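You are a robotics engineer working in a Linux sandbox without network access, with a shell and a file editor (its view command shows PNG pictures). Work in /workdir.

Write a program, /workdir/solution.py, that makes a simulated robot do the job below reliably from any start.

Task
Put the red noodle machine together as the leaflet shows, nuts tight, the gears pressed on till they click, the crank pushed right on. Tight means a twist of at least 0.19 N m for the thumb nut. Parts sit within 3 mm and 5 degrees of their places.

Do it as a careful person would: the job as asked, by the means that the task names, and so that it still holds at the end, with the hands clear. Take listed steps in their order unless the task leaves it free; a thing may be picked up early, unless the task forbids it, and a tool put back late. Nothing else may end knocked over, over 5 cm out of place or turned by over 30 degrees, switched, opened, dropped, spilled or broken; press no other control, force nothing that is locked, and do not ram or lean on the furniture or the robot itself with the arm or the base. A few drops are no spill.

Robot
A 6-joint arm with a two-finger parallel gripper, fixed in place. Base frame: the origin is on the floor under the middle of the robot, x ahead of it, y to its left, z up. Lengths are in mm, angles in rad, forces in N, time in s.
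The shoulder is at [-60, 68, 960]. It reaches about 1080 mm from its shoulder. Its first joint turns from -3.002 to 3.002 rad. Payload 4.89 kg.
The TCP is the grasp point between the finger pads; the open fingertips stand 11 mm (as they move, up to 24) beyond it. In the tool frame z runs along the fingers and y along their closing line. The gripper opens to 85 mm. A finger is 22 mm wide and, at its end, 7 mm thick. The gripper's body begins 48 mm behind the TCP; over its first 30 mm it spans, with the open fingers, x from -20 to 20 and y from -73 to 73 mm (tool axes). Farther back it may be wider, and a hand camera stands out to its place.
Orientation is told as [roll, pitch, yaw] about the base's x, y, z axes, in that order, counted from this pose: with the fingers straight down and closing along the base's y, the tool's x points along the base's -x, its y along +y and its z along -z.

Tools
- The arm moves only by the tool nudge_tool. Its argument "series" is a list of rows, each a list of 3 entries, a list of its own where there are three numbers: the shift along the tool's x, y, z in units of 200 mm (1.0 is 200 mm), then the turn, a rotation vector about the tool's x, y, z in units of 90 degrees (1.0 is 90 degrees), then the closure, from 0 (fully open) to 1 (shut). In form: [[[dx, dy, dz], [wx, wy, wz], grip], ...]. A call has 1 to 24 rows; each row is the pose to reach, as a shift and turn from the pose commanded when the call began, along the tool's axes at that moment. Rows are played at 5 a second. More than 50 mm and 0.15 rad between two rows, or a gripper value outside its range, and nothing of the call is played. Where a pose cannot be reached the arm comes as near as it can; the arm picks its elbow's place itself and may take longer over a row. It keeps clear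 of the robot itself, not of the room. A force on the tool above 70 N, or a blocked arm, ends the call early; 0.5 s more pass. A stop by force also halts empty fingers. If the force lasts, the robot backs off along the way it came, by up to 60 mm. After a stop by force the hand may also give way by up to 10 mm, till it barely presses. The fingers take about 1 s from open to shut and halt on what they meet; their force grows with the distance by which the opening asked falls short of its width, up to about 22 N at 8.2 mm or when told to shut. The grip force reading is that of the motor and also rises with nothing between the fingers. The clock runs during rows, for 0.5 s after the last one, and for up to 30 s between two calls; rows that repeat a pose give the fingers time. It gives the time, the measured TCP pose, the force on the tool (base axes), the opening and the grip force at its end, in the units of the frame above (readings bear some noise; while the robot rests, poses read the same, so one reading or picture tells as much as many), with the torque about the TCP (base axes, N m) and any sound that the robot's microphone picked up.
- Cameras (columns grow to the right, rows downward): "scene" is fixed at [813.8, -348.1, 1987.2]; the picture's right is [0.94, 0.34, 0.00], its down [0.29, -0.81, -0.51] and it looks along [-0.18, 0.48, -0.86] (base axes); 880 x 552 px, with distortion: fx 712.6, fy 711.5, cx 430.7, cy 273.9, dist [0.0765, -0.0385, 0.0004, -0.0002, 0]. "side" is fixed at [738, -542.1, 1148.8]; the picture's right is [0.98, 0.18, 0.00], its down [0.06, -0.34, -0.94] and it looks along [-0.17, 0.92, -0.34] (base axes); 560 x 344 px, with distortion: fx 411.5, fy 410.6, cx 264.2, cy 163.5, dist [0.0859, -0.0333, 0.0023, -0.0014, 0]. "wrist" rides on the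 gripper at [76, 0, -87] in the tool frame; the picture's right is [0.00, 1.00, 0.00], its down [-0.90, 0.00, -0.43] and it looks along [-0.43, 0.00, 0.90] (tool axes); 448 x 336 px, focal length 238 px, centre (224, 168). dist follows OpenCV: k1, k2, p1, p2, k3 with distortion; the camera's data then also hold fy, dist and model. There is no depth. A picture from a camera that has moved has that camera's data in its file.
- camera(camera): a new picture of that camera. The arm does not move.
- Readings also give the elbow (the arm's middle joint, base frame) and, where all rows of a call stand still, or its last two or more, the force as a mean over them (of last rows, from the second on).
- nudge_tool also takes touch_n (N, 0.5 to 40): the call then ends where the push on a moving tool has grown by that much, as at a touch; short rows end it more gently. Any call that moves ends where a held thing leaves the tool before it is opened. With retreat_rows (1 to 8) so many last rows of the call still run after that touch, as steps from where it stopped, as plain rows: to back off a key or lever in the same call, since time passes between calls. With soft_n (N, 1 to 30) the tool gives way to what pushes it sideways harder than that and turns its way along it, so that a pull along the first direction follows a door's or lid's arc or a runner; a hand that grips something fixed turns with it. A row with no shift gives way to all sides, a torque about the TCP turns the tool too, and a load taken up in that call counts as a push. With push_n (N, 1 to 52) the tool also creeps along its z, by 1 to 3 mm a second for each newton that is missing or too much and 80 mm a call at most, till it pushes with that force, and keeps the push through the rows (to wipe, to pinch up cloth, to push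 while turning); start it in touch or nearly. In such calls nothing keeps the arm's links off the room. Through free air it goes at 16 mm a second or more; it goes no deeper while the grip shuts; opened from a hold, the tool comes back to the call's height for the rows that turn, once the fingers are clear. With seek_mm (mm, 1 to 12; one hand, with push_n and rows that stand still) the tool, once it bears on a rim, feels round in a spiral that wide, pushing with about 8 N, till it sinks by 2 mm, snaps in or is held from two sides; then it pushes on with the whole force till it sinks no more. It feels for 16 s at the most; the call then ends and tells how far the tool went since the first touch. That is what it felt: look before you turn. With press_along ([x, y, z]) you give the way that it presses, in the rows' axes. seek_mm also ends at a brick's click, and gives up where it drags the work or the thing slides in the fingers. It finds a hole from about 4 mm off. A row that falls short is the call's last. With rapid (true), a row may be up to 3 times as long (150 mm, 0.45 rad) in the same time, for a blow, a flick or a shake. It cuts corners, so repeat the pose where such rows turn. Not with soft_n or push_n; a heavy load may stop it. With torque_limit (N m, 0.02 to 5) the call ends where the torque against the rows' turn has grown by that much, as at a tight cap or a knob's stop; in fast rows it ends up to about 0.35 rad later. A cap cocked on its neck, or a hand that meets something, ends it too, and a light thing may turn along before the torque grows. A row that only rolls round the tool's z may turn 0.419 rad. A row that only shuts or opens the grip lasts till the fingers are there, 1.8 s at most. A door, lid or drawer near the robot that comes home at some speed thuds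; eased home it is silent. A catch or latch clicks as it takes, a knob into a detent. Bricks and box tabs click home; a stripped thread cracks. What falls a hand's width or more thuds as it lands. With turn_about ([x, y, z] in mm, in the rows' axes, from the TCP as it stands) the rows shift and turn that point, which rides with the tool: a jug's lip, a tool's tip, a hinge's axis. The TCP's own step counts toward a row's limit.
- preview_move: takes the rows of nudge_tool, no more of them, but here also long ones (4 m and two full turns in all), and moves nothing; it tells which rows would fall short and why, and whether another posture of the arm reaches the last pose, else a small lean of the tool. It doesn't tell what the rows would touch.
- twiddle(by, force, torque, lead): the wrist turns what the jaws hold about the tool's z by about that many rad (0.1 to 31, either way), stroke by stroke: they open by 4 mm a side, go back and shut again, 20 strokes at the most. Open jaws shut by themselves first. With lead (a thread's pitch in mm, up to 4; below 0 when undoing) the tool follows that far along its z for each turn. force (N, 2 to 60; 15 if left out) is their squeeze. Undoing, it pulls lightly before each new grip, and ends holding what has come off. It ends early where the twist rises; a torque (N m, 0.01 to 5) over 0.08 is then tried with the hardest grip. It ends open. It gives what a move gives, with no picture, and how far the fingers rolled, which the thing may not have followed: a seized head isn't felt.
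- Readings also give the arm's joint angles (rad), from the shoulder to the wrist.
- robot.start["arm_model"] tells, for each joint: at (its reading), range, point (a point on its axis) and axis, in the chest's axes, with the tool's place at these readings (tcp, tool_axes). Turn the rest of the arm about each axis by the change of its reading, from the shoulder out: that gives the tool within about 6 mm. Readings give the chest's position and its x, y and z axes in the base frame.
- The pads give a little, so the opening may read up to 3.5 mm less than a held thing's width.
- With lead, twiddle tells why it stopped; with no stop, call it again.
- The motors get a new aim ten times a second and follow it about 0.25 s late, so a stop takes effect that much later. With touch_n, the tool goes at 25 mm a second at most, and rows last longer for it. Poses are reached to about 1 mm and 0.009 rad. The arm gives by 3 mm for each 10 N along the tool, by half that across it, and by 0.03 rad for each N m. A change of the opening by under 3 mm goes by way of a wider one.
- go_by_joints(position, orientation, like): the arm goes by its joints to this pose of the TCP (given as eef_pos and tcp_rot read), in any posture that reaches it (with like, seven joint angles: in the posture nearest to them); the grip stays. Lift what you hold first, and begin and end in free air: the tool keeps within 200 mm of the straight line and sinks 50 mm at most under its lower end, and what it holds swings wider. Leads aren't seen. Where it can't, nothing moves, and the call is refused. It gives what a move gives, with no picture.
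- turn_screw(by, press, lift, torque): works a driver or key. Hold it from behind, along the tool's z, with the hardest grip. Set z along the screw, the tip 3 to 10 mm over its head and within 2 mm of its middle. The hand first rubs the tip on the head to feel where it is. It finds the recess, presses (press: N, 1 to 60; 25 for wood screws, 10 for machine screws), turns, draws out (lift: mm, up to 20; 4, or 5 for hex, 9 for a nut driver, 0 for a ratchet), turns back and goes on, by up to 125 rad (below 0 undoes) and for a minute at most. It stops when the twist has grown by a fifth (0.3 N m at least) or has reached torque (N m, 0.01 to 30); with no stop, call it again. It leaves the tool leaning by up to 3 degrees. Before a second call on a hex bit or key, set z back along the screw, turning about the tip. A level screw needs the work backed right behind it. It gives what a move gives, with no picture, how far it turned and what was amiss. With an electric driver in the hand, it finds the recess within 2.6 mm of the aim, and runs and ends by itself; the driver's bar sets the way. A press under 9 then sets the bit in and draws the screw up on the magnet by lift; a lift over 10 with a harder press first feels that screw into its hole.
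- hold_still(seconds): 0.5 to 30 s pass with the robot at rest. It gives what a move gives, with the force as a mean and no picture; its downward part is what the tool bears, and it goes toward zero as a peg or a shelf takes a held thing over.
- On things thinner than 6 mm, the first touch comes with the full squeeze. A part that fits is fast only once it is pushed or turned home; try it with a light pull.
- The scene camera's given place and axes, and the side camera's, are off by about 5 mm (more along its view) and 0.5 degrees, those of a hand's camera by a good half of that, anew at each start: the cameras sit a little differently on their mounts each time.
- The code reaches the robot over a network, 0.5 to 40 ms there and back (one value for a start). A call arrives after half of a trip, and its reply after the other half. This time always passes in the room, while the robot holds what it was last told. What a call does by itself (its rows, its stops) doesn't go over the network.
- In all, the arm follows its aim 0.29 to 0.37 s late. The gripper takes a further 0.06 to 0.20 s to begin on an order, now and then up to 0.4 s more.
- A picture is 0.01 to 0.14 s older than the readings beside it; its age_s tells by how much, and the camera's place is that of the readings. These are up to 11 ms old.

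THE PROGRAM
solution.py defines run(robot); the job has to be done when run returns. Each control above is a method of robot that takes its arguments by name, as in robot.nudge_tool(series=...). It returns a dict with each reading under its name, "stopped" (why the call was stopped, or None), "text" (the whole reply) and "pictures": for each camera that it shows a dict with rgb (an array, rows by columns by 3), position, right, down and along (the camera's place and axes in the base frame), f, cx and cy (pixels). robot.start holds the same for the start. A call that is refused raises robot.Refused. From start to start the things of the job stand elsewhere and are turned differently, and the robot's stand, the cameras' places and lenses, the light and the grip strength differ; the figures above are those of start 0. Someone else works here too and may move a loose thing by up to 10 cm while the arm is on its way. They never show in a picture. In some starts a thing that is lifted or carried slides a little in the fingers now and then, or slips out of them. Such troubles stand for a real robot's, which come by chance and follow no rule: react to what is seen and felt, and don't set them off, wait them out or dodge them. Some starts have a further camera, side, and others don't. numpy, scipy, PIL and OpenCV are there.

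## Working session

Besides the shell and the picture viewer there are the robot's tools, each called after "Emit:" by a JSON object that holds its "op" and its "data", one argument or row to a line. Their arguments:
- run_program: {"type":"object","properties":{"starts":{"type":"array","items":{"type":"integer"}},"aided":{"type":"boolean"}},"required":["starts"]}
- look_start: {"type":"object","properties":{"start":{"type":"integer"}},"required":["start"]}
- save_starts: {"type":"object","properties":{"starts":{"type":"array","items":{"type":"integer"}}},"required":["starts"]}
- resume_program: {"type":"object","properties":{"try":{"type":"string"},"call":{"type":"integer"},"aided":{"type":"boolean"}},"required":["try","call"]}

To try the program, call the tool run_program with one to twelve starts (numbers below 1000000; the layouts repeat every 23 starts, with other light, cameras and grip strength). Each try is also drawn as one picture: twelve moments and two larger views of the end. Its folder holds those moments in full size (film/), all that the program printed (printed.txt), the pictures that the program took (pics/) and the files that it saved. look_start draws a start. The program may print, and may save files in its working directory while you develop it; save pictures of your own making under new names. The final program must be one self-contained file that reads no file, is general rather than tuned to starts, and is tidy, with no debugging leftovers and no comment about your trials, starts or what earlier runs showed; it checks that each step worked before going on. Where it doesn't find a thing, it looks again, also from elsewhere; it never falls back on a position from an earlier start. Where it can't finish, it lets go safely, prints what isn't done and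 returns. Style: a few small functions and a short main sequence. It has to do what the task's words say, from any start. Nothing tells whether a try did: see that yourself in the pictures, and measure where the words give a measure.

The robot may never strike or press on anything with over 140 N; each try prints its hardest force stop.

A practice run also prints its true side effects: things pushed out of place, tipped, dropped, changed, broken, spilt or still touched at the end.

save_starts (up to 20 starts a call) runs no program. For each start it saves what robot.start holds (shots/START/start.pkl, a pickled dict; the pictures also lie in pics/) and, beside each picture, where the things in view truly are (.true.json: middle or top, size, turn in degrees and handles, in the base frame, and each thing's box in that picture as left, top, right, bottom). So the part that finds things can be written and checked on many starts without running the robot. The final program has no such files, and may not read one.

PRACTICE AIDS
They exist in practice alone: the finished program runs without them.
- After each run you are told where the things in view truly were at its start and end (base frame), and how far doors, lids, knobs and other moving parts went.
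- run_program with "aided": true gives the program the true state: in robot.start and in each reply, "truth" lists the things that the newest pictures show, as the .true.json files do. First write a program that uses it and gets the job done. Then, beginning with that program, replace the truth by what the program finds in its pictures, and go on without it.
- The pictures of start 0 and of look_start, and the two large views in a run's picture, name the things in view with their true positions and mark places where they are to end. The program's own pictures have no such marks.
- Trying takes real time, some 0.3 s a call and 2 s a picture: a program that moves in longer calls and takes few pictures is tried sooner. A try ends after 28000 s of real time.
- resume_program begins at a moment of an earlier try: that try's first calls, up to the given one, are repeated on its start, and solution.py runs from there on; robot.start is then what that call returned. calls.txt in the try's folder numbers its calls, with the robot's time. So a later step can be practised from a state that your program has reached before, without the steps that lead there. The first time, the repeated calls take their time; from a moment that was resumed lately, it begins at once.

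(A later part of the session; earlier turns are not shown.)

```bash
cd /workdir; cat src/a_geom.py src/b_parts.py src/c_arm.py src/d_handling.py
```

```text
"""Puts the noodle machine together, step by step as its leaflet shows.

Every part has a small solid model. The hand camera finds a part by matching the model's edges, measures it
again in the fingers, and the arm then feels it into its place. Poses are 4x4 matrices; mm, rad, N.
"""
import itertools
from collections import namedtuple
from functools import lru_cache

import cv2
import numpy as np
from scipy.spatial.transform import Rotation

inv, norm, rad = np.linalg.inv, np.linalg.norm, np.radians
UP = np.array([0., 0., 1.])


class Failure(Exception):
    """The job cannot be finished."""


class Trouble(Failure):
    """Something went wrong that may go right when it is tried again."""


# ---------------------------------------------------------------- poses and solids

def pose(x=0., y=0., z=0., rx=0., ry=0., rz=0.):
    """A shift and a rotation vector as a matrix."""
    T = np.eye(4)
    T[:3, :3], T[:3, 3] = cv2.Rodrigues(np.array([rx, ry, rz], float))[0], (x, y, z)
    return T


def turn_of(T):
    return Rotation.from_matrix(T[:3, :3]).as_rotvec()


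def yaw_of(T):
    return np.arctan2(T[1, 0], T[0, 0])


def moved(T, points):
    return np.asarray(points, float) @ T[:3, :3].T + T[:3, 3]


def shifted(T, by):
    return pose(*by) @ T


def placed(T, at):
    """The orientation of T at another point."""
    return shifted(T, at - T[:3, 3])


def unit(v):
    return v / np.maximum(norm(v, axis=-1, keepdims=True), 1e-9)


def wrap(angle):
    return (angle + np.pi) % (2 * np.pi) - np.pi


def prism(axis, outline, start, end):
    return np.array([np.insert(np.array(outline, float), axis, c, axis=1) for c in (start, end)])


def box(x0, x1, y0, y1, z0, z1):
    return prism(2, [(x0, y0), (x1, y0), (x1, y1), (x0, y1)], z0, z1)


def rod(axis, radius, start, end, centre=(0, 0)):
    a = np.arange(20) * np.pi / 10
    return prism(axis, np.c_[np.cos(a), np.sin(a)] * radius + centre, start, end)


def faces(solid):
    """Outward normals and offsets of a prism's sides and of its two ends."""
    a, b = solid
    cap = np.cross(a[1] - a[0], a[2] - a[1])
    normals = unit(np.vstack([np.cross(np.roll(a, -1, 0) - a, b - a), cap, cap]))
    on = np.vstack([a, a[0], b[0]])
    normals *= np.sign(np.sum(normals * (on - solid.mean((0, 1))), 1))[:, None]
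    return normals, np.sum(normals * on, 1)


def edge_samples(solid, gap, hole):
    """Rows of (point, direction, normal, other normal) along a prism's edges; a hole has only its two rims."""
    normals, n = faces(solid)[0], solid.shape[1]
    for i in range(n):
        j = (i + 1) % n
        lines = [(solid[0, i], solid[0, j], n), (solid[1, i], solid[1, j], n + 1), (solid[0, i], solid[1, i], (i - 1) % n)]
        for a, b, other in lines[:2 if hole else 3]:
            count = int(norm(b - a) / gap + .6) or int(n > 8 and i % 2 == 0)
            for t in (np.arange(count) + .5) / max(count, 1):
                yield a + t * (b - a), unit(b - a), normals[other if hole else i], normals[other]


class Shape:
    """A union of convex prisms, with points along its edges, and points inside its first prism to judge its colour by."""

    def __init__(self, name, solids, holes=(), colour=None, gap=2.):
        self.name, self.colour = name, colour
        self.planes = [faces(s) for s in solids]
        self.corners = np.vstack([s.reshape(-1, 3) for s in solids])
        self.centre = (self.corners.min(0) + self.corners.max(0)) / 2
        self.radius = norm(self.corners - self.centre, axis=1).max()
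        bulk = np.array([np.ptp(s.reshape(-1, 3), axis=0).prod() for s in solids])
        self.inner = np.vstack([s.mean((0, 1)) * (1 - k) + s.reshape(-1, 3) * k
                                for s, b in zip(solids, bulk) if abs(b - bulk[0]) < 1 for k in (.4, .7)])
        rows = [r for s in solids for r in edge_samples(s, gap, False)]
        rims = [r for s in holes for r in edge_samples(s, gap, True)]
        p, t, n1, n2 = np.array(rows + rims).transpose(1, 0, 2)
        rim, sharp = np.arange(len(p)) >= len(rows), np.sum(n1 * n2, 1) < .85
        filled = sum(1 * (self.distance(p + .05 * (a * n1 + b * n2)) < 0) for a, b in ((1, 1), (1, -1), (-1, 1)))
        real = rim | np.where(sharp, filled % 2 == 0, self.distance(p + .05 * n1) > 0)
        self.points, self.along, self.n1, self.n2, self.sharp = (v[real] for v in (p, t, n1, n2, sharp | rim))

    def distance(self, points):
        """About how far each point is outside the shape; negative inside."""
        return np.min([(points @ n.T - d).max(1) for n, d in self.planes], 0)

    def hides(self, eye, points):
        hidden = np.zeros(len(points), bool)
        for n, d in self.planes:
            slope = (eye - points) @ n.T
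            t = (d - .15 - points @ n.T) / np.where(abs(slope) < 1e-9, 1e-9, slope)
            hidden |= np.where(slope < 0, t, 0).max(1) < np.where(slope >= 0, t, 1).min(1)
        return hidden

    def visible(self, eye):
        a, b = (np.sum((eye - self.points) * n, 1) > 0 for n in (self.n1, self.n2))
        i = np.flatnonzero((a ^ b) | (self.sharp & a & b))
        return i[~self.hides(eye, self.points[i])]


class Thing:
    """A shape at a pose in the base frame."""

    def __init__(self, shape, T):
        self.shape, self.T, self.support, self.evidence = shape, T, 0., 0.

    @property
    def centre(self):
        return moved(self.T, self.shape.centre)

    @property
    def merit(self):
        """How sure a find is, by the share of its edges that were matched and by their number."""
        return self.support + self.evidence / 1500

    @property
    def bottom(self):
        return moved(self.T, self.shape.corners)[:, 2].min()

    def carried(self, T):
        return Thing(self.shape, T @ self.T)

    def distance(self, points):
        return self.shape.distance(moved(inv(self.T), points))

    def gap(self, other, far):
        """About how far the two things are apart, up to far; negative where they overlap."""
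        gap = far
        if norm(self.centre - other.centre) > self.shape.radius + other.shape.radius + far:
            return gap
        for a, b in ((self, other), (other, self)):
            points = moved(inv(a.T) @ b.T, b.shape.points)
            near = points[np.all((points > a.shape.corners.min(0) - far) & (points < a.shape.corners.max(0) + far), 1)]
            gap = min(gap, a.shape.distance(near).min(initial=far))
        return gap

    def overlaps(self, other, depth):
        return self.gap(other, 0) < -depth or other.distance(moved(self.T, self.shape.inner)).min() < 1 - depth / 2

    def may_hide(self, other, eye):
        ray, to = other.centre - eye, self.centre - eye
        return norm(to - ray * np.clip(to @ ray / (ray @ ray), 0, 1)) < self.shape.radius + other.shape.radius


# ---------------------------------------------------------------- the kit

BOTH = (1, -1)
SLOTS = (-47, -17, 17, 47)          # along the frame's y: drive, smooth, ribbed, ribbed
PEGS = (-67.5, -22.5, 22.5, 67.5)    # where the gears hang in their rack
AXLE_Z, WALL_TOP, BAR_TOP, TRAY_FLOOR = 94, 114, 124, 4


def frame_shape():
    """The origin lies on the table midway between the walls; x points to the crank's side."""
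    solids = [box(-121, 89, -89, 89, 0, 13)]
    cuts = [-84] + [y + m * 5.55 for y in SLOTS for m in (-1, 1)] + [84]
    for m in BOTH:
        solids += [box(m * 60, m * 74, -84, 84, 14, 89), rod(2, 2.4, 14, 29, (-110, m * 45))]
        for a, b in zip(cuts[::2], cuts[1::2]):
            top = [(b - 1.8 * (b < 84) - .01, WALL_TOP), (a + 1.8 * (a > -84) + .01, WALL_TOP)]
            solids.append(prism(0, [(a, 89), (b, 89), (b, 111), *top, (a, 111)], m * 60, m * 74))
        for n in BOTH:
            solids.append(rod(2, 2.9, WALL_TOP, 136.2, (m * 67, n * 72)))
            solids += [box(m * 54.2, m * 60, n * 47 + k * 2.5, n * 47 + k * 7.3, 42, 67.8) for k in BOTH]
    return Shape('frame', solids, colour='red', gap=3)


def roller_shape(name, end):
    """The gear's seat is at -x."""
    return Shape(name, [rod(0, 14.1, -58.4, 58.4), rod(0, 5, -76, -58.4), rod(0, 4, -90.3, -76), rod(0, 5, 58.4, end)])


def gear_shape(name, places, rack=()):
    solids = [rod(0, r, a, b, (y, 0)) for y in places for r, a, b in ((15.7, -4.1, 4.1), (9, 4.1, 16.1))]
    return Shape(name, [*solids, *rack], [rod(0, 4, -4.1, 16.1, (y, 0)) for y in places], 'black')


def hopper_shape():
    solids = []
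    for m in BOTH:
        solids += [prism(0, [(-13.9, 0), (13.9, 0), (23.8, 40), (-23.8, 40)], m * 55.2, m * 58),
                   prism(0, [(m * 13.9, 0), (m * 23.8, 40), (m * 21.1, 40), (m * 11.2, 0)], -55.2, 55.2),
                   box(m * 58, m * 76.5, -9, 9, 9, 13)]
    return Shape('hopper', solids, [rod(2, 3.8, 9, 13, (m * 67, 0)) for m in BOTH])


FRAME, HOPPER = frame_shape(), hopper_shape()
DRIVE, SMOOTH, RIBBED = roller_shape('drive roller', 100.3), roller_shape('smooth roller', 77.3), roller_shape('ribbed roller', 77.3)
PLATE = box(-9.5, -5, -90, 90, -21, 6.5)
GEAR, GEAR_ROW, GEAR_RACK = gear_shape('gear', [0]), gear_shape('row of gears', PEGS, [PLATE]), Shape('gear rack', [PLATE])
WIPER = Shape('wiper', [box(-59, 59, -2, 2, -32, 0)], colour='steel')
BAR = Shape('bar', [box(-84, 84, -7, 7, -10, 0)] + [box(x - 4.8, x + 4.8, -6.9, 6.9, -23, -10) for x in SLOTS]
            + [rod(2, 2.6, 0, 10.7, (m * 32, 0)) for m in BOTH], [rod(2, 3.4, -10, 0, (m * 72, 0)) for m in BOTH], 'steel')
NUT = Shape('thumb nut', [rod(2, 12.9, 5, 14.6), rod(2, 8, 0, 5)], [rod(2, 3, 0, 14.6)], 'brass')
GUARD = Shape('guard', [box(-63.8, 63.8, *side) for side in ((3, 17.1, 0, 10), (-.8, 3, 0, 103), (-17.5, -.8, 100, 103))],
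              [rod(2, 3.5, 0, 10, (m * 45, 8.3)) for m in BOTH], 'brass')
CRANK = Shape('crank', [rod(0, 10, 0, 20), box(20, 24.8, -9.3, 65.5, -6.6, 6.6), rod(0, 9.9, 25, 69, (58, 0))], [rod(0, 5.3, 0, 20)])
TRAY = Shape('tray', [box(-169.3, 169.3, -121.3, 121.3, 0, 4)] + [box(-166, 166, m * 121.3, m * 126, 0, 11.5) for m in BOTH]
             + [box(m * 169.3, m * 174, -118, 118, 0, 11.5) for m in BOTH], colour='blue', gap=6)
LEAFLET = Shape('leaflet', [prism(0, [(0, 0), (148, 257), (150, 256), (2, 0)], -210, 210)], gap=8)


# ---------------------------------------------------------------- the arm

DOWN = pose(ry=np.pi)                # the tool at zero roll, pitch and yaw
CAMERA = pose(76.3, 0, -86.7) @ pose(ry=-.4457) @ pose(rz=np.pi / 2)
HOUSING = Shape('wrist joint', [rod(2, 65, -65, 65)], gap=10)


def tip_reach(width):
    """How far the fingertips stand beyond the TCP at an opening."""
    return np.sqrt(57.5 ** 2 - (width / 2 - 5.5) ** 2) - 33.2


def fingers(width):
    """The two fingers and the palm as solids in the tool frame."""
    tip, w = tip_reach(width), width / 2
    outlines = [(11, [(w, tip), (w + 7, tip), (w + 7.5, tip - 38), (w, tip - 38)]),
                (9, [(w + 7, tip - 6.5), (w + 12, tip - 6.5), (w + 14.5, tip - 11), (w + 15, tip - 38), (w + 7, tip - 38)]),
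                (19, [(w + 2, tip - 38), (w + 15, tip - 33), (w + 32, tip - 48), (w + 34, -55), (10, -55)]),
                (20, [(0, -48), (40, -48), (40, -60), (0, -60)])]
    return [prism(0, np.array(outline) * (m, 1), -half, half) for half, outline in outlines for m in BOTH]


@lru_cache(None)
def hand_shape(width):
    """Fingers, body, wrist and camera in the tool frame."""
    return Shape('hand', fingers(width) + [box(-20, 20, -66, 66, -90, -55), rod(2, 44, -260, -78), box(50, 98, -22, 22, -112, -76)], gap=4)


def tilt_of(T):
    return np.arccos(np.clip(-T[2, 2], -1, 1))


def lean_and_yaw(T):
    """Splits a tool's orientation into a lean from the vertical and a turn about the vertical."""
    axis = np.cross(-UP, T[:3, 2])
    lean = unit(axis) * np.arctan2(norm(axis), -T[2, 2])
    return lean, yaw_of(pose(0, 0, 0, *-lean) @ T @ DOWN)


def tool_at(point, yaw, lean=(0, 0, 0)):
    return pose(*point, *lean) @ pose(rz=yaw) @ DOWN


class Arm:
    """Moves the tool and keeps the latest readings."""
    JOINTS = [0, 1, 3, 4, 5, 6]

    def __init__(self, robot):
        self.robot, self.closure, self.least_width, self.heard = robot, 0., None, ''
        self.note(robot.start)
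        model, chest = robot.start['arm_model'], np.array(robot.start['chest position'])
        self.home, self.limits, self.pivots, self.axes = (
            np.array(model[k])[self.JOINTS] for k in ('at', 'range', 'point', 'axis'))
        self.pivots = self.pivots + chest
        self.home_tool = pose(*(model['tcp'] + chest))
        self.home_tool[:3, :3] = np.transpose(model['tool_axes'])

    def note(self, reply):
        self.reply, self.width = reply, reply['width']
        self.heard += str(reply.get('heard', ''))
        self.T = pose(*reply['eef_pos'], *Rotation.from_euler('xyz', reply['tcp_rot']).as_rotvec()) @ DOWN
        if self.least_width and self.width < self.least_width:
            self.least_width = None
            raise Trouble('the part slipped out of the fingers')
        return reply

    def links(self, q):
        """The tool's pose, and a point on each joint's axis with its direction, at these joint angles."""
        link, pivots, axes = np.eye(4), [], []
        for pivot, axis, angle in zip(self.pivots, self.axes, q - self.home):
            pivots.append(moved(link, pivot))
            axes.append(link[:3, :3] @ axis)
            turn = pose(0, 0, 0, *axis * angle)
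            turn[:3, 3] = pivot - moved(turn, pivot)
            link = link @ turn
        return link @ self.home_tool, np.array(pivots), np.array(axes)

    def joints_for(self, T):
        """Joint angles that reach T with the elbow up and some travel to spare, or None."""
        out = T[:2, 3] - self.pivots[0, :2]
        swing = np.arctan2(out[1], out[0]) - np.arcsin(min(1, 134 / norm(out)))
        q = np.array([swing, .5, 1.4, 1.9, np.pi / 2, wrap(swing - lean_and_yaw(T)[1])])
        for _ in range(20):
            tool, pivots, axes = self.links(q)
            error = np.r_[(T - tool)[:3, 3] / 300, turn_of(T @ inv(tool))]
            if abs(error).max() < 1e-3:
                q[5] = wrap(q[5])
                inside = np.all(abs(q - self.limits.mean(1)) < np.diff(self.limits)[:, 0] / 2 - .06)
                return q if inside and q[2] > .25 and .35 < q[4] < 2.8 else None
            J = np.vstack([np.cross(axes, tool[:3, 3] - pivots).T / 300, axes.T])
            step = np.linalg.solve(J.T @ J + 1e-4 * np.eye(6), J.T @ error)
            q += step * min(1, .4 / abs(step).max())
        return None

    def wrist_joints(self, T):
        """The housings of the wrist's joints, which come low where the tool leans far."""
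        q = self.joints_for(T) if tilt_of(T) > .9 else None
        return [] if q is None else [Thing(HOUSING, pose(*at)) for at in (*self.links(q)[1][3:5], moved(T, (0, 0, -242)))]

    def reaches(self, *poses):
        return all(self.joints_for(T) is not None for T in poses)

    def play(self, path, **options):
        """Runs through the poses; returns why it stopped early, or None."""
        origin = self.T
        for k in range(0, len(path), 24):
            steps = [inv(origin) @ T for T in path[k:k + 24]]
            rows = [[(S[:3, 3] / 200).tolist(), (turn_of(S) / (np.pi / 2)).tolist(), self.closure] for S in steps]
            if self.note(self.robot.nudge_tool(series=rows, **options))['stopped']:
                return self.reply['stopped']
            origin = path[k:k + 24][-1]
        return None

    def within_reach(self, T):
        """T, drawn toward the robot if it is too far out."""
        for back in range(0, 400, 15):
            near = shifted(T, -back * unit(T[:3, 3] * (1, 1, 0))) @ pose(rz=back / 2000)
            if self.reaches(near):
                return near
        return T

    def route(self, start, goal, step=40.):
        """Poses along a straight line; the wrist turns the way round that its range allows."""
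        (lean0, yaw0), (lean1, yaw1) = lean_and_yaw(start), lean_and_yaw(goal)
        shift, turn = (goal - start)[:3, 3], wrap(yaw1 - yaw0)
        if abs(turn) > .1 or norm(shift) > 60:
            a, b = self.joints_for(start), self.joints_for(goal)
            if a is not None and b is not None:
                about = (b[0] - b[5]) - (a[0] - a[5])
                turn = about + wrap(turn - about)
        count = int(max(norm(shift) / step, (abs(turn) + norm(lean1 - lean0)) / .13)) + 1
        return [tool_at(start[:3, 3] + shift * t, yaw0 + turn * t, lean0 + (lean1 - lean0) * t) for t in np.arange(1, count + 1) / count]

    def line(self, goal, step=40., **options):
        return self.play(self.route(self.T, goal, step), **options)

    def press(self, way, force, rows=8, **options):
        """Creeps along a way until the tool pushes with that force."""
        return self.play([self.T] * rows, push_n=force, press_along=(way @ self.T[:3, :3]).tolist(), **options)

    def open_to(self, width):
        self.closure, self.least_width = float(np.clip(1 - width / 85, 0, 1)), None
        self.play([self.T])

    def rest(self):
        self.note(self.robot.hold_still(seconds=.5))

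    def picture(self):
        return self.robot.camera(camera='wrist')['pictures']['wrist']


# ---------------------------------------------------------------- how each part lies, is held and goes in

# holds: the tool's poses in the part's frame.  width: the part's width between the pads.  cost: how awkward that is.
Grip = namedtuple('Grip', 'cost holds width')

# rests: how the part may lie, best first.  usual: how many of these it is laid out in; it only falls into the others.
# twins: turns of its seat that serve as well.  way: the side of the frame that it comes from.
# entry: how far from its seat it first meets the machine.  shorts: how far from its seat the fingers may leave it.
Handling = namedtuple('Handling', 'rests usual grips twins way entry shorts')


def spins(axis, step):
    return [pose(**{axis: a}) for a in rad(np.arange(0, 360, step))]


ENDS, ROUND, ONLY, ALONG = spins('rz', 180), spins('rx', 10), [pose()], (0, 15, -15, 30, -30)


def grips(at, width, bite, offsets=(0,), turns=ONLY, pitches=range(-40, 41, 10), cost=0):
    """Ways to pinch a part along the y of a place on it, with the fingertips reaching beyond that place by bite."""
    tool = DOWN @ pose(z=bite - tip_reach(width))
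    return [Grip(cost + abs(pitch) + pitch ** 2 / 5 + abs(offset) / 100, [at @ turn @ pose(offset, ry=pitch) @ end @ tool for turn in turns], width)
            for offset, pitch, end in itertools.product(offsets, rad(pitches), ENDS)]


def corner_grips(at, width, depth, offsets=(0,), turns=ONLY, cost=1):
    """Slanting pinches, with a corner of the fingertips reaching below a place on the part by depth."""
    tool = DOWN @ pose(z=-tip_reach(width))
    return [Grip(cost + abs(pitch - rad(45)) + abs(offset) / 100,
                 [at @ side @ turn @ pose(offset, 0, -depth, ry=pitch) @ pose(-11) @ end @ tool for turn in turns], width)
            for offset, side, pitch, end in itertools.product(offsets, ENDS, rad(range(30, 61, 5)), ENDS)]


def lying(shape, *ups):
    """The poses of a shape on a tray's floor, each with one of these directions of its own pointing up."""
    turns = [pose(0, 0, 0, *unit(np.cross(up, UP) + (1e-6, 0, 0)) * np.arccos(up[2] / norm(up))) for up in ups]
    return [shifted(T, UP * (TRAY_FLOOR - Thing(shape, T).bottom)) for T in turns]


STEEP, HALF_ROUND = range(-50, 51, 5), spins('rz', 15)[:12]
LIP, LIP_EDGE, FOOT_EDGE = pose(0, -7.25, 101.5), pose(0, -17.5, 101.5, rx=np.pi / 2), pose(0, 17.1, 5, rx=-np.pi / 2)
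ROLLER = Handling([pose(z=24), pose(z=18)], 1, grips(pose(), 28.2, 6, ALONG, ROUND), spins('rx', 5), UP, 34, (0, 4, 8, 12, 15))
HANDLING = {
    WIPER: Handling([pose(z=38)], 1, grips(pose(z=-7), 4, 7, ALONG), ENDS, UP, 23, (0,)),
    DRIVE: ROLLER, SMOOTH: ROLLER, RIBBED: ROLLER,
    BAR: Handling(lying(BAR, UP, (0, 1, 0)), 2,
                  grips(pose(z=-4), 14, 4, (0, 14, -14, 52, -52)) + grips(pose(z=-11.5, rx=-np.pi / 2), 23, 1.5, (15, -15, 50, -50))
                  + grips(pose(z=-5, rx=-np.pi / 2), 10, 1.5, (67, -67))
                  + grips(pose(z=13.5, rz=np.pi / 2), 69.2, 3.5, pitches=(82, -82)), ENDS, UP, 24, (0,)),
    NUT: Handling(lying(NUT, UP, (1, 0, 0), -UP, (1, 0, 1)), 1,
                  [g for bite in (5, 3, 1) for g in grips(pose(z=11), 25.8, bite, turns=HALF_ROUND, cost=(5 - bite) / 16)]
                  + grips(pose(z=9.8), 25.8, 4, turns=HALF_ROUND, pitches=[m * a for m in BOTH for a in range(50, 131, 10)], cost=.3)
                  + corner_grips(pose(z=5, rx=np.pi), 25.8, 7.5, (1.5, 3), HALF_ROUND), spins('rz', 15), UP, 14, (5.5,)),
    GEAR: Handling([pose(z=25)] + lying(GEAR, (1, 0, 0), (-.56, 0, 1), (-1, 0, 0)), 1,
                   grips(pose(18.5), 18, 6, turns=ROUND) + corner_grips(pose(16.1, ry=np.pi / 2), 18, 10, turns=HALF_ROUND)
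                   + grips(pose(), 31, 4, turns=ROUND, pitches=range(-90, 91, 10), cost=1), ROUND, (-1, 0, 0), 16, (4, 6.5)),
    GUARD: Handling(lying(GUARD, UP, (1, 0, 0), (-1, 0, 0), (0, 1, .167), (0, -1, -.15)), 1,
                    grips(LIP, 20.5, 8, ALONG + (48, -48), pitches=STEEP) + grips(LIP, 20.5, 3, ALONG, cost=.05)
                    + [g for at, width in ((FOOT_EDGE, 10), (LIP_EDGE, 3))
                       for g in grips(at, width, 10, ALONG, pitches=(0,), cost=1) + corner_grips(at, width, 12, ALONG)], ONLY, UP, 17, (6.5, 8)),
    HOPPER: Handling(lying(HOPPER, UP), 1,
                     grips(pose(z=38), 47.6, 10, ALONG) + grips(pose(z=40), 46.2, 12, turns=[pose(rx=.243), pose(rx=-.243)], cost=.2),
                     ENDS, UP, 12, (0,)),
    CRANK: Handling(lying(CRANK, UP, -UP), 2,
                    grips(pose(7.5), 20, 5, (-2.5, -4, -5), ROUND, range(-40, 41, 5))
                    + grips(pose(22.4, 32.5, rz=np.pi / 2), 4.8, 0, turns=spins('rx', 180), pitches=STEEP, cost=.3)
                    + corner_grips(pose(24.8, ry=np.pi / 2), 20, 16, turns=HALF_ROUND),
                    ROUND, (1, 0, 0), 22, (2, 4, 5)),
}
FREE_STANDING = (BAR, NUT, GUARD, HOPPER, CRANK)

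# Leans, about an edge, from which a part tips into its best rest on the table.
ROCKED = {BAR: [pose(0, m * 7, -23, rx=-m * .21) @ pose(0, -m * 7, 23) for m in BOTH],
          GEAR: [pose(-4.1, 0, -15.7, ry=a) @ pose(4.1, 0, 15.7) for a in (.3, .6)]}

# The leaflet's steps: each part with its seat in the frame.
STEPS = ([(WIPER, pose(0, y, 78.6)) for y in (-47, 47)]
         + [(shape, pose(0, y, AXLE_Z)) for shape, y in zip((DRIVE, SMOOTH, RIBBED, RIBBED), SLOTS)]
         + [(BAR, pose(m * 67, 0, BAR_TOP, rz=np.pi / 2)) for m in BOTH]
         + [(NUT, pose(m * 67, n * 72, BAR_TOP)) for m in BOTH for n in BOTH]
         + [(GEAR, pose(-80.1, y, AXLE_Z, rz=np.pi)) for y in SLOTS]
         + [(GUARD, pose(-101.7, 0, 14, rz=np.pi / 2)), (HOPPER, pose(0, -32, 115)), (CRANK, pose(80.3, -47, AXLE_Z, rx=-np.pi / 2))])
```

```bash
cd /workdir; cat src/e_vision.py
```

```text
# ---------------------------------------------------------------- seeing

CELL, PAD = 2., 135                  # the search maps: mm per cell, cells of margin
NEARBY = np.array([(0, 0, 0), (5, 0, 0), (-5, 0, 0), (0, 5, 0), (0, -5, 0)])        # where a fit is begun from
NUDGES = [m * row for row in np.diag([5, 5, 6, .2, .2, .2]) for m in BOTH]
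EVERY_WAY = [(np.cos(2.4 * k), np.sin(2.4 * k), z / np.sqrt(1 - z * z)) for k, z in enumerate(np.linspace(.99, -.99, 80))]
FULL_TURN = np.arange(120) * np.pi / 60


def some(items, count):
    return items[np.unique(np.linspace(0, len(items) - 1, count).astype(int))]


class View:
    """A picture with its camera's place; free marks the pixels that may be used."""

    def __init__(self, picture, gain=1.):
        axes = Rotation.from_matrix(np.transpose([picture[k] for k in ('right', 'down', 'along')]))
        self.T = pose(*picture['position'], *axes.as_rotvec())
        self.K = np.array([[picture['f'], 0, picture['cx'] - .5], [0, picture.get('fy', picture['f']), picture['cy'] - .5], [0, 0, 1]])
        rgb = cv2.undistort(picture['rgb'], self.K, np.array(picture['dist'])) if 'dist' in picture else picture['rgb']
        self.image = cv2.GaussianBlur((rgb * gain).astype('f4'), (0, 0), .6)
        self.free = np.zeros(rgb.shape[:2], 'u1')
        self.free[3:-3, 3:-3] = 1

    def on_hand(self, tool, width, mount):
        """Seats the view on the hand, and masks the fingers out."""
        self.nominal = placed(self.T, moved(tool, CAMERA[:3, 3]))
        self.T, self.tool = self.nominal @ mount, tool
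        for solid in fingers(width):
            hull = cv2.convexHull(self.project(moved(tool, solid.reshape(-1, 3))).round().astype('i4'))
            cv2.fillConvexPoly(self.free, hull, 0)
            cv2.polylines(self.free, [hull], True, 0, 5)
        return self

    def project(self, points):
        h = moved(inv(self.T), points) @ self.K.T
        return h[..., :2] / np.maximum(h[..., 2:], 1)

    def shows(self, points, others=()):
        """Which points lie in the picture, clear of the fingers and of the other things."""
        u, v = np.clip(self.project(points).round(), 0, np.array(self.free.shape[::-1]) - 1).astype(int).T
        shown = self.free[v, u] > 0
        for other in others:
            back = inv(other.T)
            shown[shown] = ~other.shape.hides(moved(back, self.T[:3, 3]), moved(back, points[shown]))
        return shown

    def colours(self, points, others=()):
        return self.image[tuple(self.project(points[self.shows(points, others)]).round().astype(int).T[::-1])]

    def match(self, thing, reach, others=()):
        """Looks up to reach pixels across each visible edge of a thing for the picture's edge.

        Gives the offsets, the edges' strengths, the points, and the pixels that each point crosses per mm of its travel.
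        """
        i = thing.shape.visible(moved(inv(thing.T), self.T[:3, 3]))
        i = i[self.shows(moved(thing.T, thing.shape.points[i]), others)]
        points = moved(thing.T, thing.shape.points[i])
        if not len(i):
            return np.zeros(0), np.zeros(0), points, points
        at = self.project(points)
        along = unit(self.project(points + .1 * thing.shape.along[i] @ thing.T[:3, :3].T) - at)
        across, steps = along[:, ::-1] * (1, -1), np.arange(-reach - 1, reach + 1.01, .5)
        strips = [cv2.remap(self.image, ((at + k * along)[:, None] + steps[:, None] * across[:, None]).astype('f4'),
                            None, cv2.INTER_CUBIC, borderMode=cv2.BORDER_REPLICATE) for k in (-1, 0, 1)]
        profile = sum(strips) / 3
        slope, askew = norm(profile[:, 2:] - profile[:, :-2], axis=2), norm(strips[2] - strips[0], axis=2)[:, 2:-2] / 2
        before, here, after, steps = slope[:, :-2], slope[:, 1:-1], slope[:, 2:], steps[2:-2]
        merit = ((here >= before) & (here > after)) * np.sqrt(here) * np.exp(-(steps / (reach + .5)) ** 2)
        best = np.arange(len(i)), merit.argmax(1)
        bend = np.minimum((before - 2 * here + after)[best], -1e-6)
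        offset = steps[best[1]] + np.clip((before - after)[best] / bend / 4, -.5, .5)
        strength = np.clip((here[best] - 2) / 12, 0, 1) * (merit[best] > 0) * np.exp(-(askew[best] / (.35 * here[best] + 1)) ** 2)
        seen = moved(inv(self.T), points)
        rates = np.c_[across, -np.sum(across * seen[:, :2], 1) / seen[:, 2]] * self.K[0, 0] / seen[:, 2:]
        return offset, strength, points, rates @ self.T[:3, :3].T


def rates_about(T, points, rates):
    """Pixels crossed per shift along, and per turn about, the axes of T."""
    rates = rates @ T[:3, :3]
    return np.c_[rates, np.cross(moved(inv(T), points), rates)]


def fit(thing, views, spread, others=(), reaches=(5, 3, 2, 1.5, 1.5), pivot=None, mount_spread=(0,) * 6):
    """A copy of the thing whose edges match the views; spread says how far it may give along and about the pivot's axes.

    With mount_spread the camera's seat on the hand is fitted as well, and the views are corrected.
    """
    pivot = pose(*thing.centre) if pivot is None else pivot
    spread, total = np.r_[spread, mount_spread], np.zeros(12)
    others = [t for t in others if any(t.may_hide(thing, view.T[:3, 3]) for view in views)]
    for reach in reaches:
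        matches = [view.match(thing, reach, others) for view in views]
        offset, strength, points, rates = (np.concatenate(v) for v in zip(*matches))
        by_mount = np.vstack([-rates_about(view.T, *m[2:]) for view, m in zip(views, matches)])
        slopes, step = np.c_[rates_about(pivot, points, rates), by_mount] * spread, np.zeros(12)
        for _ in range(5):
            weighted = slopes.T * strength / (1 + ((offset - slopes @ step) * 4 / reach) ** 2)
            step = np.linalg.solve(weighted @ slopes + np.eye(12), weighted @ offset - total)
        total += step
        thing = thing.carried(pivot @ pose(*(step * spread)[:6]) @ inv(pivot))
        for view in views:
            view.T = view.T @ pose(*(step * spread)[6:])
    hits, shares = np.sqrt(strength) * np.exp(-((offset - slopes @ step) / .7) ** 2), unit(rates @ thing.T[:3, :3]) ** 2
    by_axis = (hits @ shares + 5 * hits.sum() / (len(hits) + 10)) / (shares.sum(0) + 5)
    thing.support, thing.evidence = np.prod(by_axis) ** (1 / 3), np.sum(hits - .3)
    return thing


def has_colour(rgb, colour):
    r, g, b = np.moveaxis(rgb, -1, 0) + 3
    return {'red': (r > 1.5 * g) & (r > 1.5 * b), 'blue': (b > 1.7 * r) & (b > 1.2 * g), 'brass': (g > 1.4 * b) & (g > .6 * r),
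            'black': (g < 80) & (b < 1.45 * r) & (r < 1.4 * g), 'steel': (g > 70) & (b < 1.25 * r) & (g < 1.6 * b), None: g > 0}[colour]


def colours_of(thing, views, others=()):
    return np.vstack([view.colours(moved(thing.T, thing.shape.inner), others) for view in views])


class EdgeMaps:
    """The edges that several views agree on, over level planes above a patch of the table.

    An edge is a complex number with twice its angle, so that clutter cancels out.
    """

    def __init__(self, views, patch, half):
        self.views, self.levels = views, {}
        self.size = tuple(int(h * 2 / CELL) for h in half)
        self.corner = patch @ pose(-half[0], -half[1])

    def mean(self, height, measure):
        """A measure of the pictures, laid onto the plane at a height and averaged over the views."""
        total, count = 0, .5
        for view in self.views:
            P = (inv(view.T) @ shifted(self.corner, UP * height))[:3]
            P = np.c_[P[:, :2] * CELL, P[:, 3]]
            image, free = (cv2.warpPerspective(a, view.K @ P, self.size, flags=cv2.INTER_LINEAR | cv2.WARP_INVERSE_MAP)
                           for a in (view.image, view.free.astype('f4')))
            y, x = np.ogrid[:self.size[1], :self.size[0]]
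            depth = ((P[2, 0] * x + P[2, 1] * y + P[2, 2]) / (view.T[2, 3] - self.corner[2, 3])).astype('f4')
            weight = cv2.erode(free, None) * np.clip(1.8 - depth, .02, 1) * (depth > 0)
            total, count = total + weight * measure(image), count + weight
        return total / count

    @staticmethod
    def edges(image):
        image = np.sqrt(image + 10)
        edge = ((cv2.Sobel(image, -1, 0, 1, ksize=1) - 1j * cv2.Sobel(image, -1, 1, 0, ksize=1)) ** 2).sum(2)
        return edge / (abs(edge) + cv2.GaussianBlur(abs(edge), (0, 0), 1.5) + .15)

    def level(self, height):
        if height not in self.levels:
            edges = np.pad(self.mean(height, self.edges), PAD)
            self.levels[height] = edges.real.astype('f4'), edges.imag.astype('f4')
        return self.levels[height]

    def room(self):
        """For each cell, how far it is to anything but plain table or tray."""
        busy = cv2.GaussianBlur(self.mean(2, lambda image: abs(self.edges(image))), (0, 0), 1.5)
        seen = self.mean(2, lambda image: 1)
        plain = np.pad(((busy < .2 * seen) & (seen > .4))[1:-1, 1:-1], 1)
        return cv2.distanceTransform(plain.astype('u1'), cv2.DIST_L2, 3) * CELL

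    def stamp(self, planes, points, shares):
        """For each cell, the weighted sum of padded planes at points around it."""
        (w, h), total = self.size, np.zeros(self.size[::-1], 'f4')
        for plane, (x, y), share in zip(planes, (points[:, :2] / CELL).round().astype(int) + PAD, shares):
            cv2.scaleAdd(plane[y:y + h, x:x + w], share, total, total)
        return total

    def search(self, shape, rest, turns, count):
        """The likeliest poses of a shape that lies as rest says, anywhere and turned by any of the given angles."""
        i = shape.visible(moved(inv(rest), moved(rest, shape.centre) + (3, 5, 2000)))
        i = some(i[abs(shape.along[i] @ rest[2, :3]) < .7], 90)
        points, inner = moved(rest, shape.points[i]), moved(rest, some(shape.inner, 23))
        double = (shape.along[i] @ (rest[0, :3] + 1j * rest[1, :3])) ** 2
        weights = 1 / np.sqrt((abs(double - double[:, None]) < 1).sum(1))
        planes = [plane for z in points[:, 2] for plane in self.level(5 * round(z / 5))]
        if shape.colour:
            tint = np.pad(self.mean(inner[:, 2].mean(), lambda image: has_colour(image, shape.colour)), PAD).astype('f4')
        best, which = np.full(self.size[::-1], -1.), np.zeros(self.size[::-1])
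        for turn in turns:
            shares = (double * np.exp(2j * turn) * weights / weights.sum()).view(float)
            score = self.stamp(planes, moved(pose(rz=turn), points).repeat(2, 0), shares)
            if shape.colour:
                share = self.stamp([tint] * len(inner), moved(pose(rz=turn), inner), [1 / len(inner)] * len(inner))
                score = share + score if shape.colour == 'black' else score * (np.minimum(share, .6) + .1)
            which[score > best] = turn
            best = np.maximum(best, score)
        found = []
        for _ in range(count):
            y, x = np.unravel_index(best.argmax(), best.shape)
            found.append(Thing(shape, self.corner @ pose(x * CELL, y * CELL, rz=which[y, x]) @ rest))
            cv2.circle(best, (int(x), int(y)), int(4 + (shape.radius / 40) ** 2), -1, -1)
        return found


def nearest_views(thing, views, count):
    points = moved(thing.T, thing.shape.points[::7])
    merit = [view.shows(points).mean() / norm(thing.centre - view.T[:3, 3]) for view in views]
    return [views[i] for i in np.argsort(merit)[::-1][:count]]


def measure(thing, views, others, spread=(6, 6, 3, .04, .04, .15), reaches=(5, 3, 2, 1.5, 1.5)):
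    """Fits a resting thing, and lowers its support if its colour is wrong."""
    views = nearest_views(thing, views, 4)
    thing = fit(thing, views, spread, others, reaches)
    right = has_colour(colours_of(thing, views, others), thing.shape.colour)
    thing.support *= min(1, 1.25 * right.sum() / (len(right) + 1))
    return thing


def settle(part, views, others, table):
    """Measures a part from close by; it is taken to lie level, on a tray or beside it, unless a lean fits clearly better."""
    def measured(T, spread):
        return measure(Thing(part.shape, T), views, others, spread, reaches=(8, 5, 3, 2, 1.5))
    tries = [measured(part.T, (4, 4, 2, .02, .02, .03))]
    tries[0].evidence -= .08 * abs(tries[0].evidence) + 8
    for rest, floor in itertools.product(HANDLING[part.shape].rests, (table, table - TRAY_FLOOR)):
        up = part.T[:3, :3] @ rest[2, :3]
        if up[2] > .9 and abs(floor + rest[2, 3] - part.T[2, 3]) < 9:
            level = placed(pose(0, 0, 0, *np.cross(up, UP)) @ part.T, np.r_[part.T[:2, 3], floor + rest[2, 3]])
            tries += [measured(level @ pose(*by @ rest[:3, :3]), (3, 3, .1, .001, .001, .03)) for by in NEARBY]
    return max(tries, key=lambda t: t.evidence)


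def best_way_round(thing, views, others):
    """Tries a thing that looks much the same when turned about, from places nearby."""
    ways = 4 if thing.shape is GEAR else 2
    twins = [placed(pose(rz=2 * np.pi * k / ways) @ thing.T, thing.T[:3, 3]) for k in range(ways)]
    tries = [measure(Thing(thing.shape, T @ pose(*by)), views, others, reaches=(5, 2.5, 1.5)) for T in twins for by in NEARBY]
    return measure(max(tries, key=lambda t: t.evidence), views, others, reaches=(3, 2, 1.5, 1.5))


def surest(tries, others, least, depth):
    """The tries of some merit, the surest first, that are not inside another thing by more than depth."""
    found = []
    for thing in sorted(tries, key=lambda t: -t.merit):
        if thing.merit > least and not any(thing.overlaps(t, depth) for t in others + found):
            found.append(thing)
    return found


def find(shape, rests, maps, others, count, turns=FULL_TURN, least=.2):
    """Up to count things of a shape on the maps' patch, the surest first, none of them inside another thing."""
    guesses = [g for rest in rests for g in maps.search(shape, rest, turns, 20 + 4 * count)]
    tries = [measure(g, maps.views, others, reaches=(5, 2.5, 1.5)) for g in guesses if not any(g.overlaps(t, 5) for t in others)]
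    likely = dict.fromkeys(tries[:count + 1] + sorted(tries, key=lambda t: -t.merit)[:3 + 2 * count])
    return surest([best_way_round(t, maps.views, others) for t in likely], others, least, 1.5)[:count]


def climb(thing, views, others):
    """Shifts and leans a thing every way for as long as it then fits better."""
    while True:
        pivot = pose(*thing.centre)
        tries = [measure(thing.carried(pivot @ pose(*by) @ inv(pivot)), views, others, (4, 4, 4, .1, .1, .1), (5, 2.5, 1.5)) for by in NUDGES]
        best = max(tries, key=lambda t: t.evidence)
        if best.evidence < thing.evidence + 3:
            return thing
        thing = best


def find_fallen(shape, maps, others, ups=()):
    """The likeliest places of a part in any of its rests, or with one of these directions up, maybe on top of other things."""
    fits = []
    for lie, count in [(rest, 10) for rest in HANDLING[shape].rests] + [(lie, 2) for lie in lying(shape, *ups)]:
        stacks = [[guess.carried(pose(z=lift)) for lift in (0, 8, 16)] for guess in maps.search(shape, lie, FULL_TURN, count)]
        clear = [next((g for g in stack if not any(g.overlaps(t, 4) for t in others)), None) for stack in stacks]
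        fits += [measure(g, maps.views, others, (6, 6, 6, .1, .1, .15), (7, 4, 2.5, 1.5)) for g in clear if g]
    likely = dict.fromkeys(fits[:1] + sorted(fits, key=lambda t: -t.evidence)[:5] + sorted(fits, key=lambda t: -t.support)[:5])
    found = surest([climb(best_way_round(t, maps.views, others), maps.views, others) for t in likely], others, .25, 3)
    return sorted(found, key=lambda t: -t.evidence)


def blue_blobs(maps, size):
    """The blue areas on a patch, each as how unlike it is to a rectangle of that size, and its middle."""
    blobs = []
    for gain, gap in itertools.product((.85, 1, 1.2, 1.4), (9, 23)):
        blue = (maps.mean(8, lambda image: has_colour(image * (1 / gain, 1, 1), 'blue')) > .02).astype('u1')
        blue = cv2.morphologyEx(cv2.morphologyEx(blue, cv2.MORPH_OPEN, np.ones((3, 3))), cv2.MORPH_CLOSE, np.ones((gap, gap)))
        for outline in cv2.findContours(blue, cv2.RETR_EXTERNAL, cv2.CHAIN_APPROX_SIMPLE)[0]:
            (middle, sides, _), area = cv2.minAreaRect(outline), cv2.contourArea(cv2.convexHull(outline))
            if area * CELL ** 2 > .3 * np.prod(size):
                misfit = abs(np.sort(sides) * CELL / np.sort(size) - 1).sum() - area / np.prod(sides)
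                blobs.append((misfit, moved(maps.corner, np.r_[middle, 0] * CELL)))
    return blobs


def name_rollers(rollers, views):
    """The two yellowest rollers are ribbed; of the others, the one with a long shaft is the drive roller."""
    def yellowness(roller):
        r, _, b = np.median(colours_of(roller, nearest_views(roller, views, 4)), 0) + 3
        return r / b
    rollers = sorted(rollers, key=yellowness)
    long = [best_way_round(Thing(DRIVE, r.T), views, []) for r in rollers[:2]]
    k = int(np.argmax([a.evidence - b.evidence for a, b in zip(long, rollers)]))
    return [long[k], rollers[1 - k]] + [Thing(RIBBED, r.T) for r in rollers[2:]]
```

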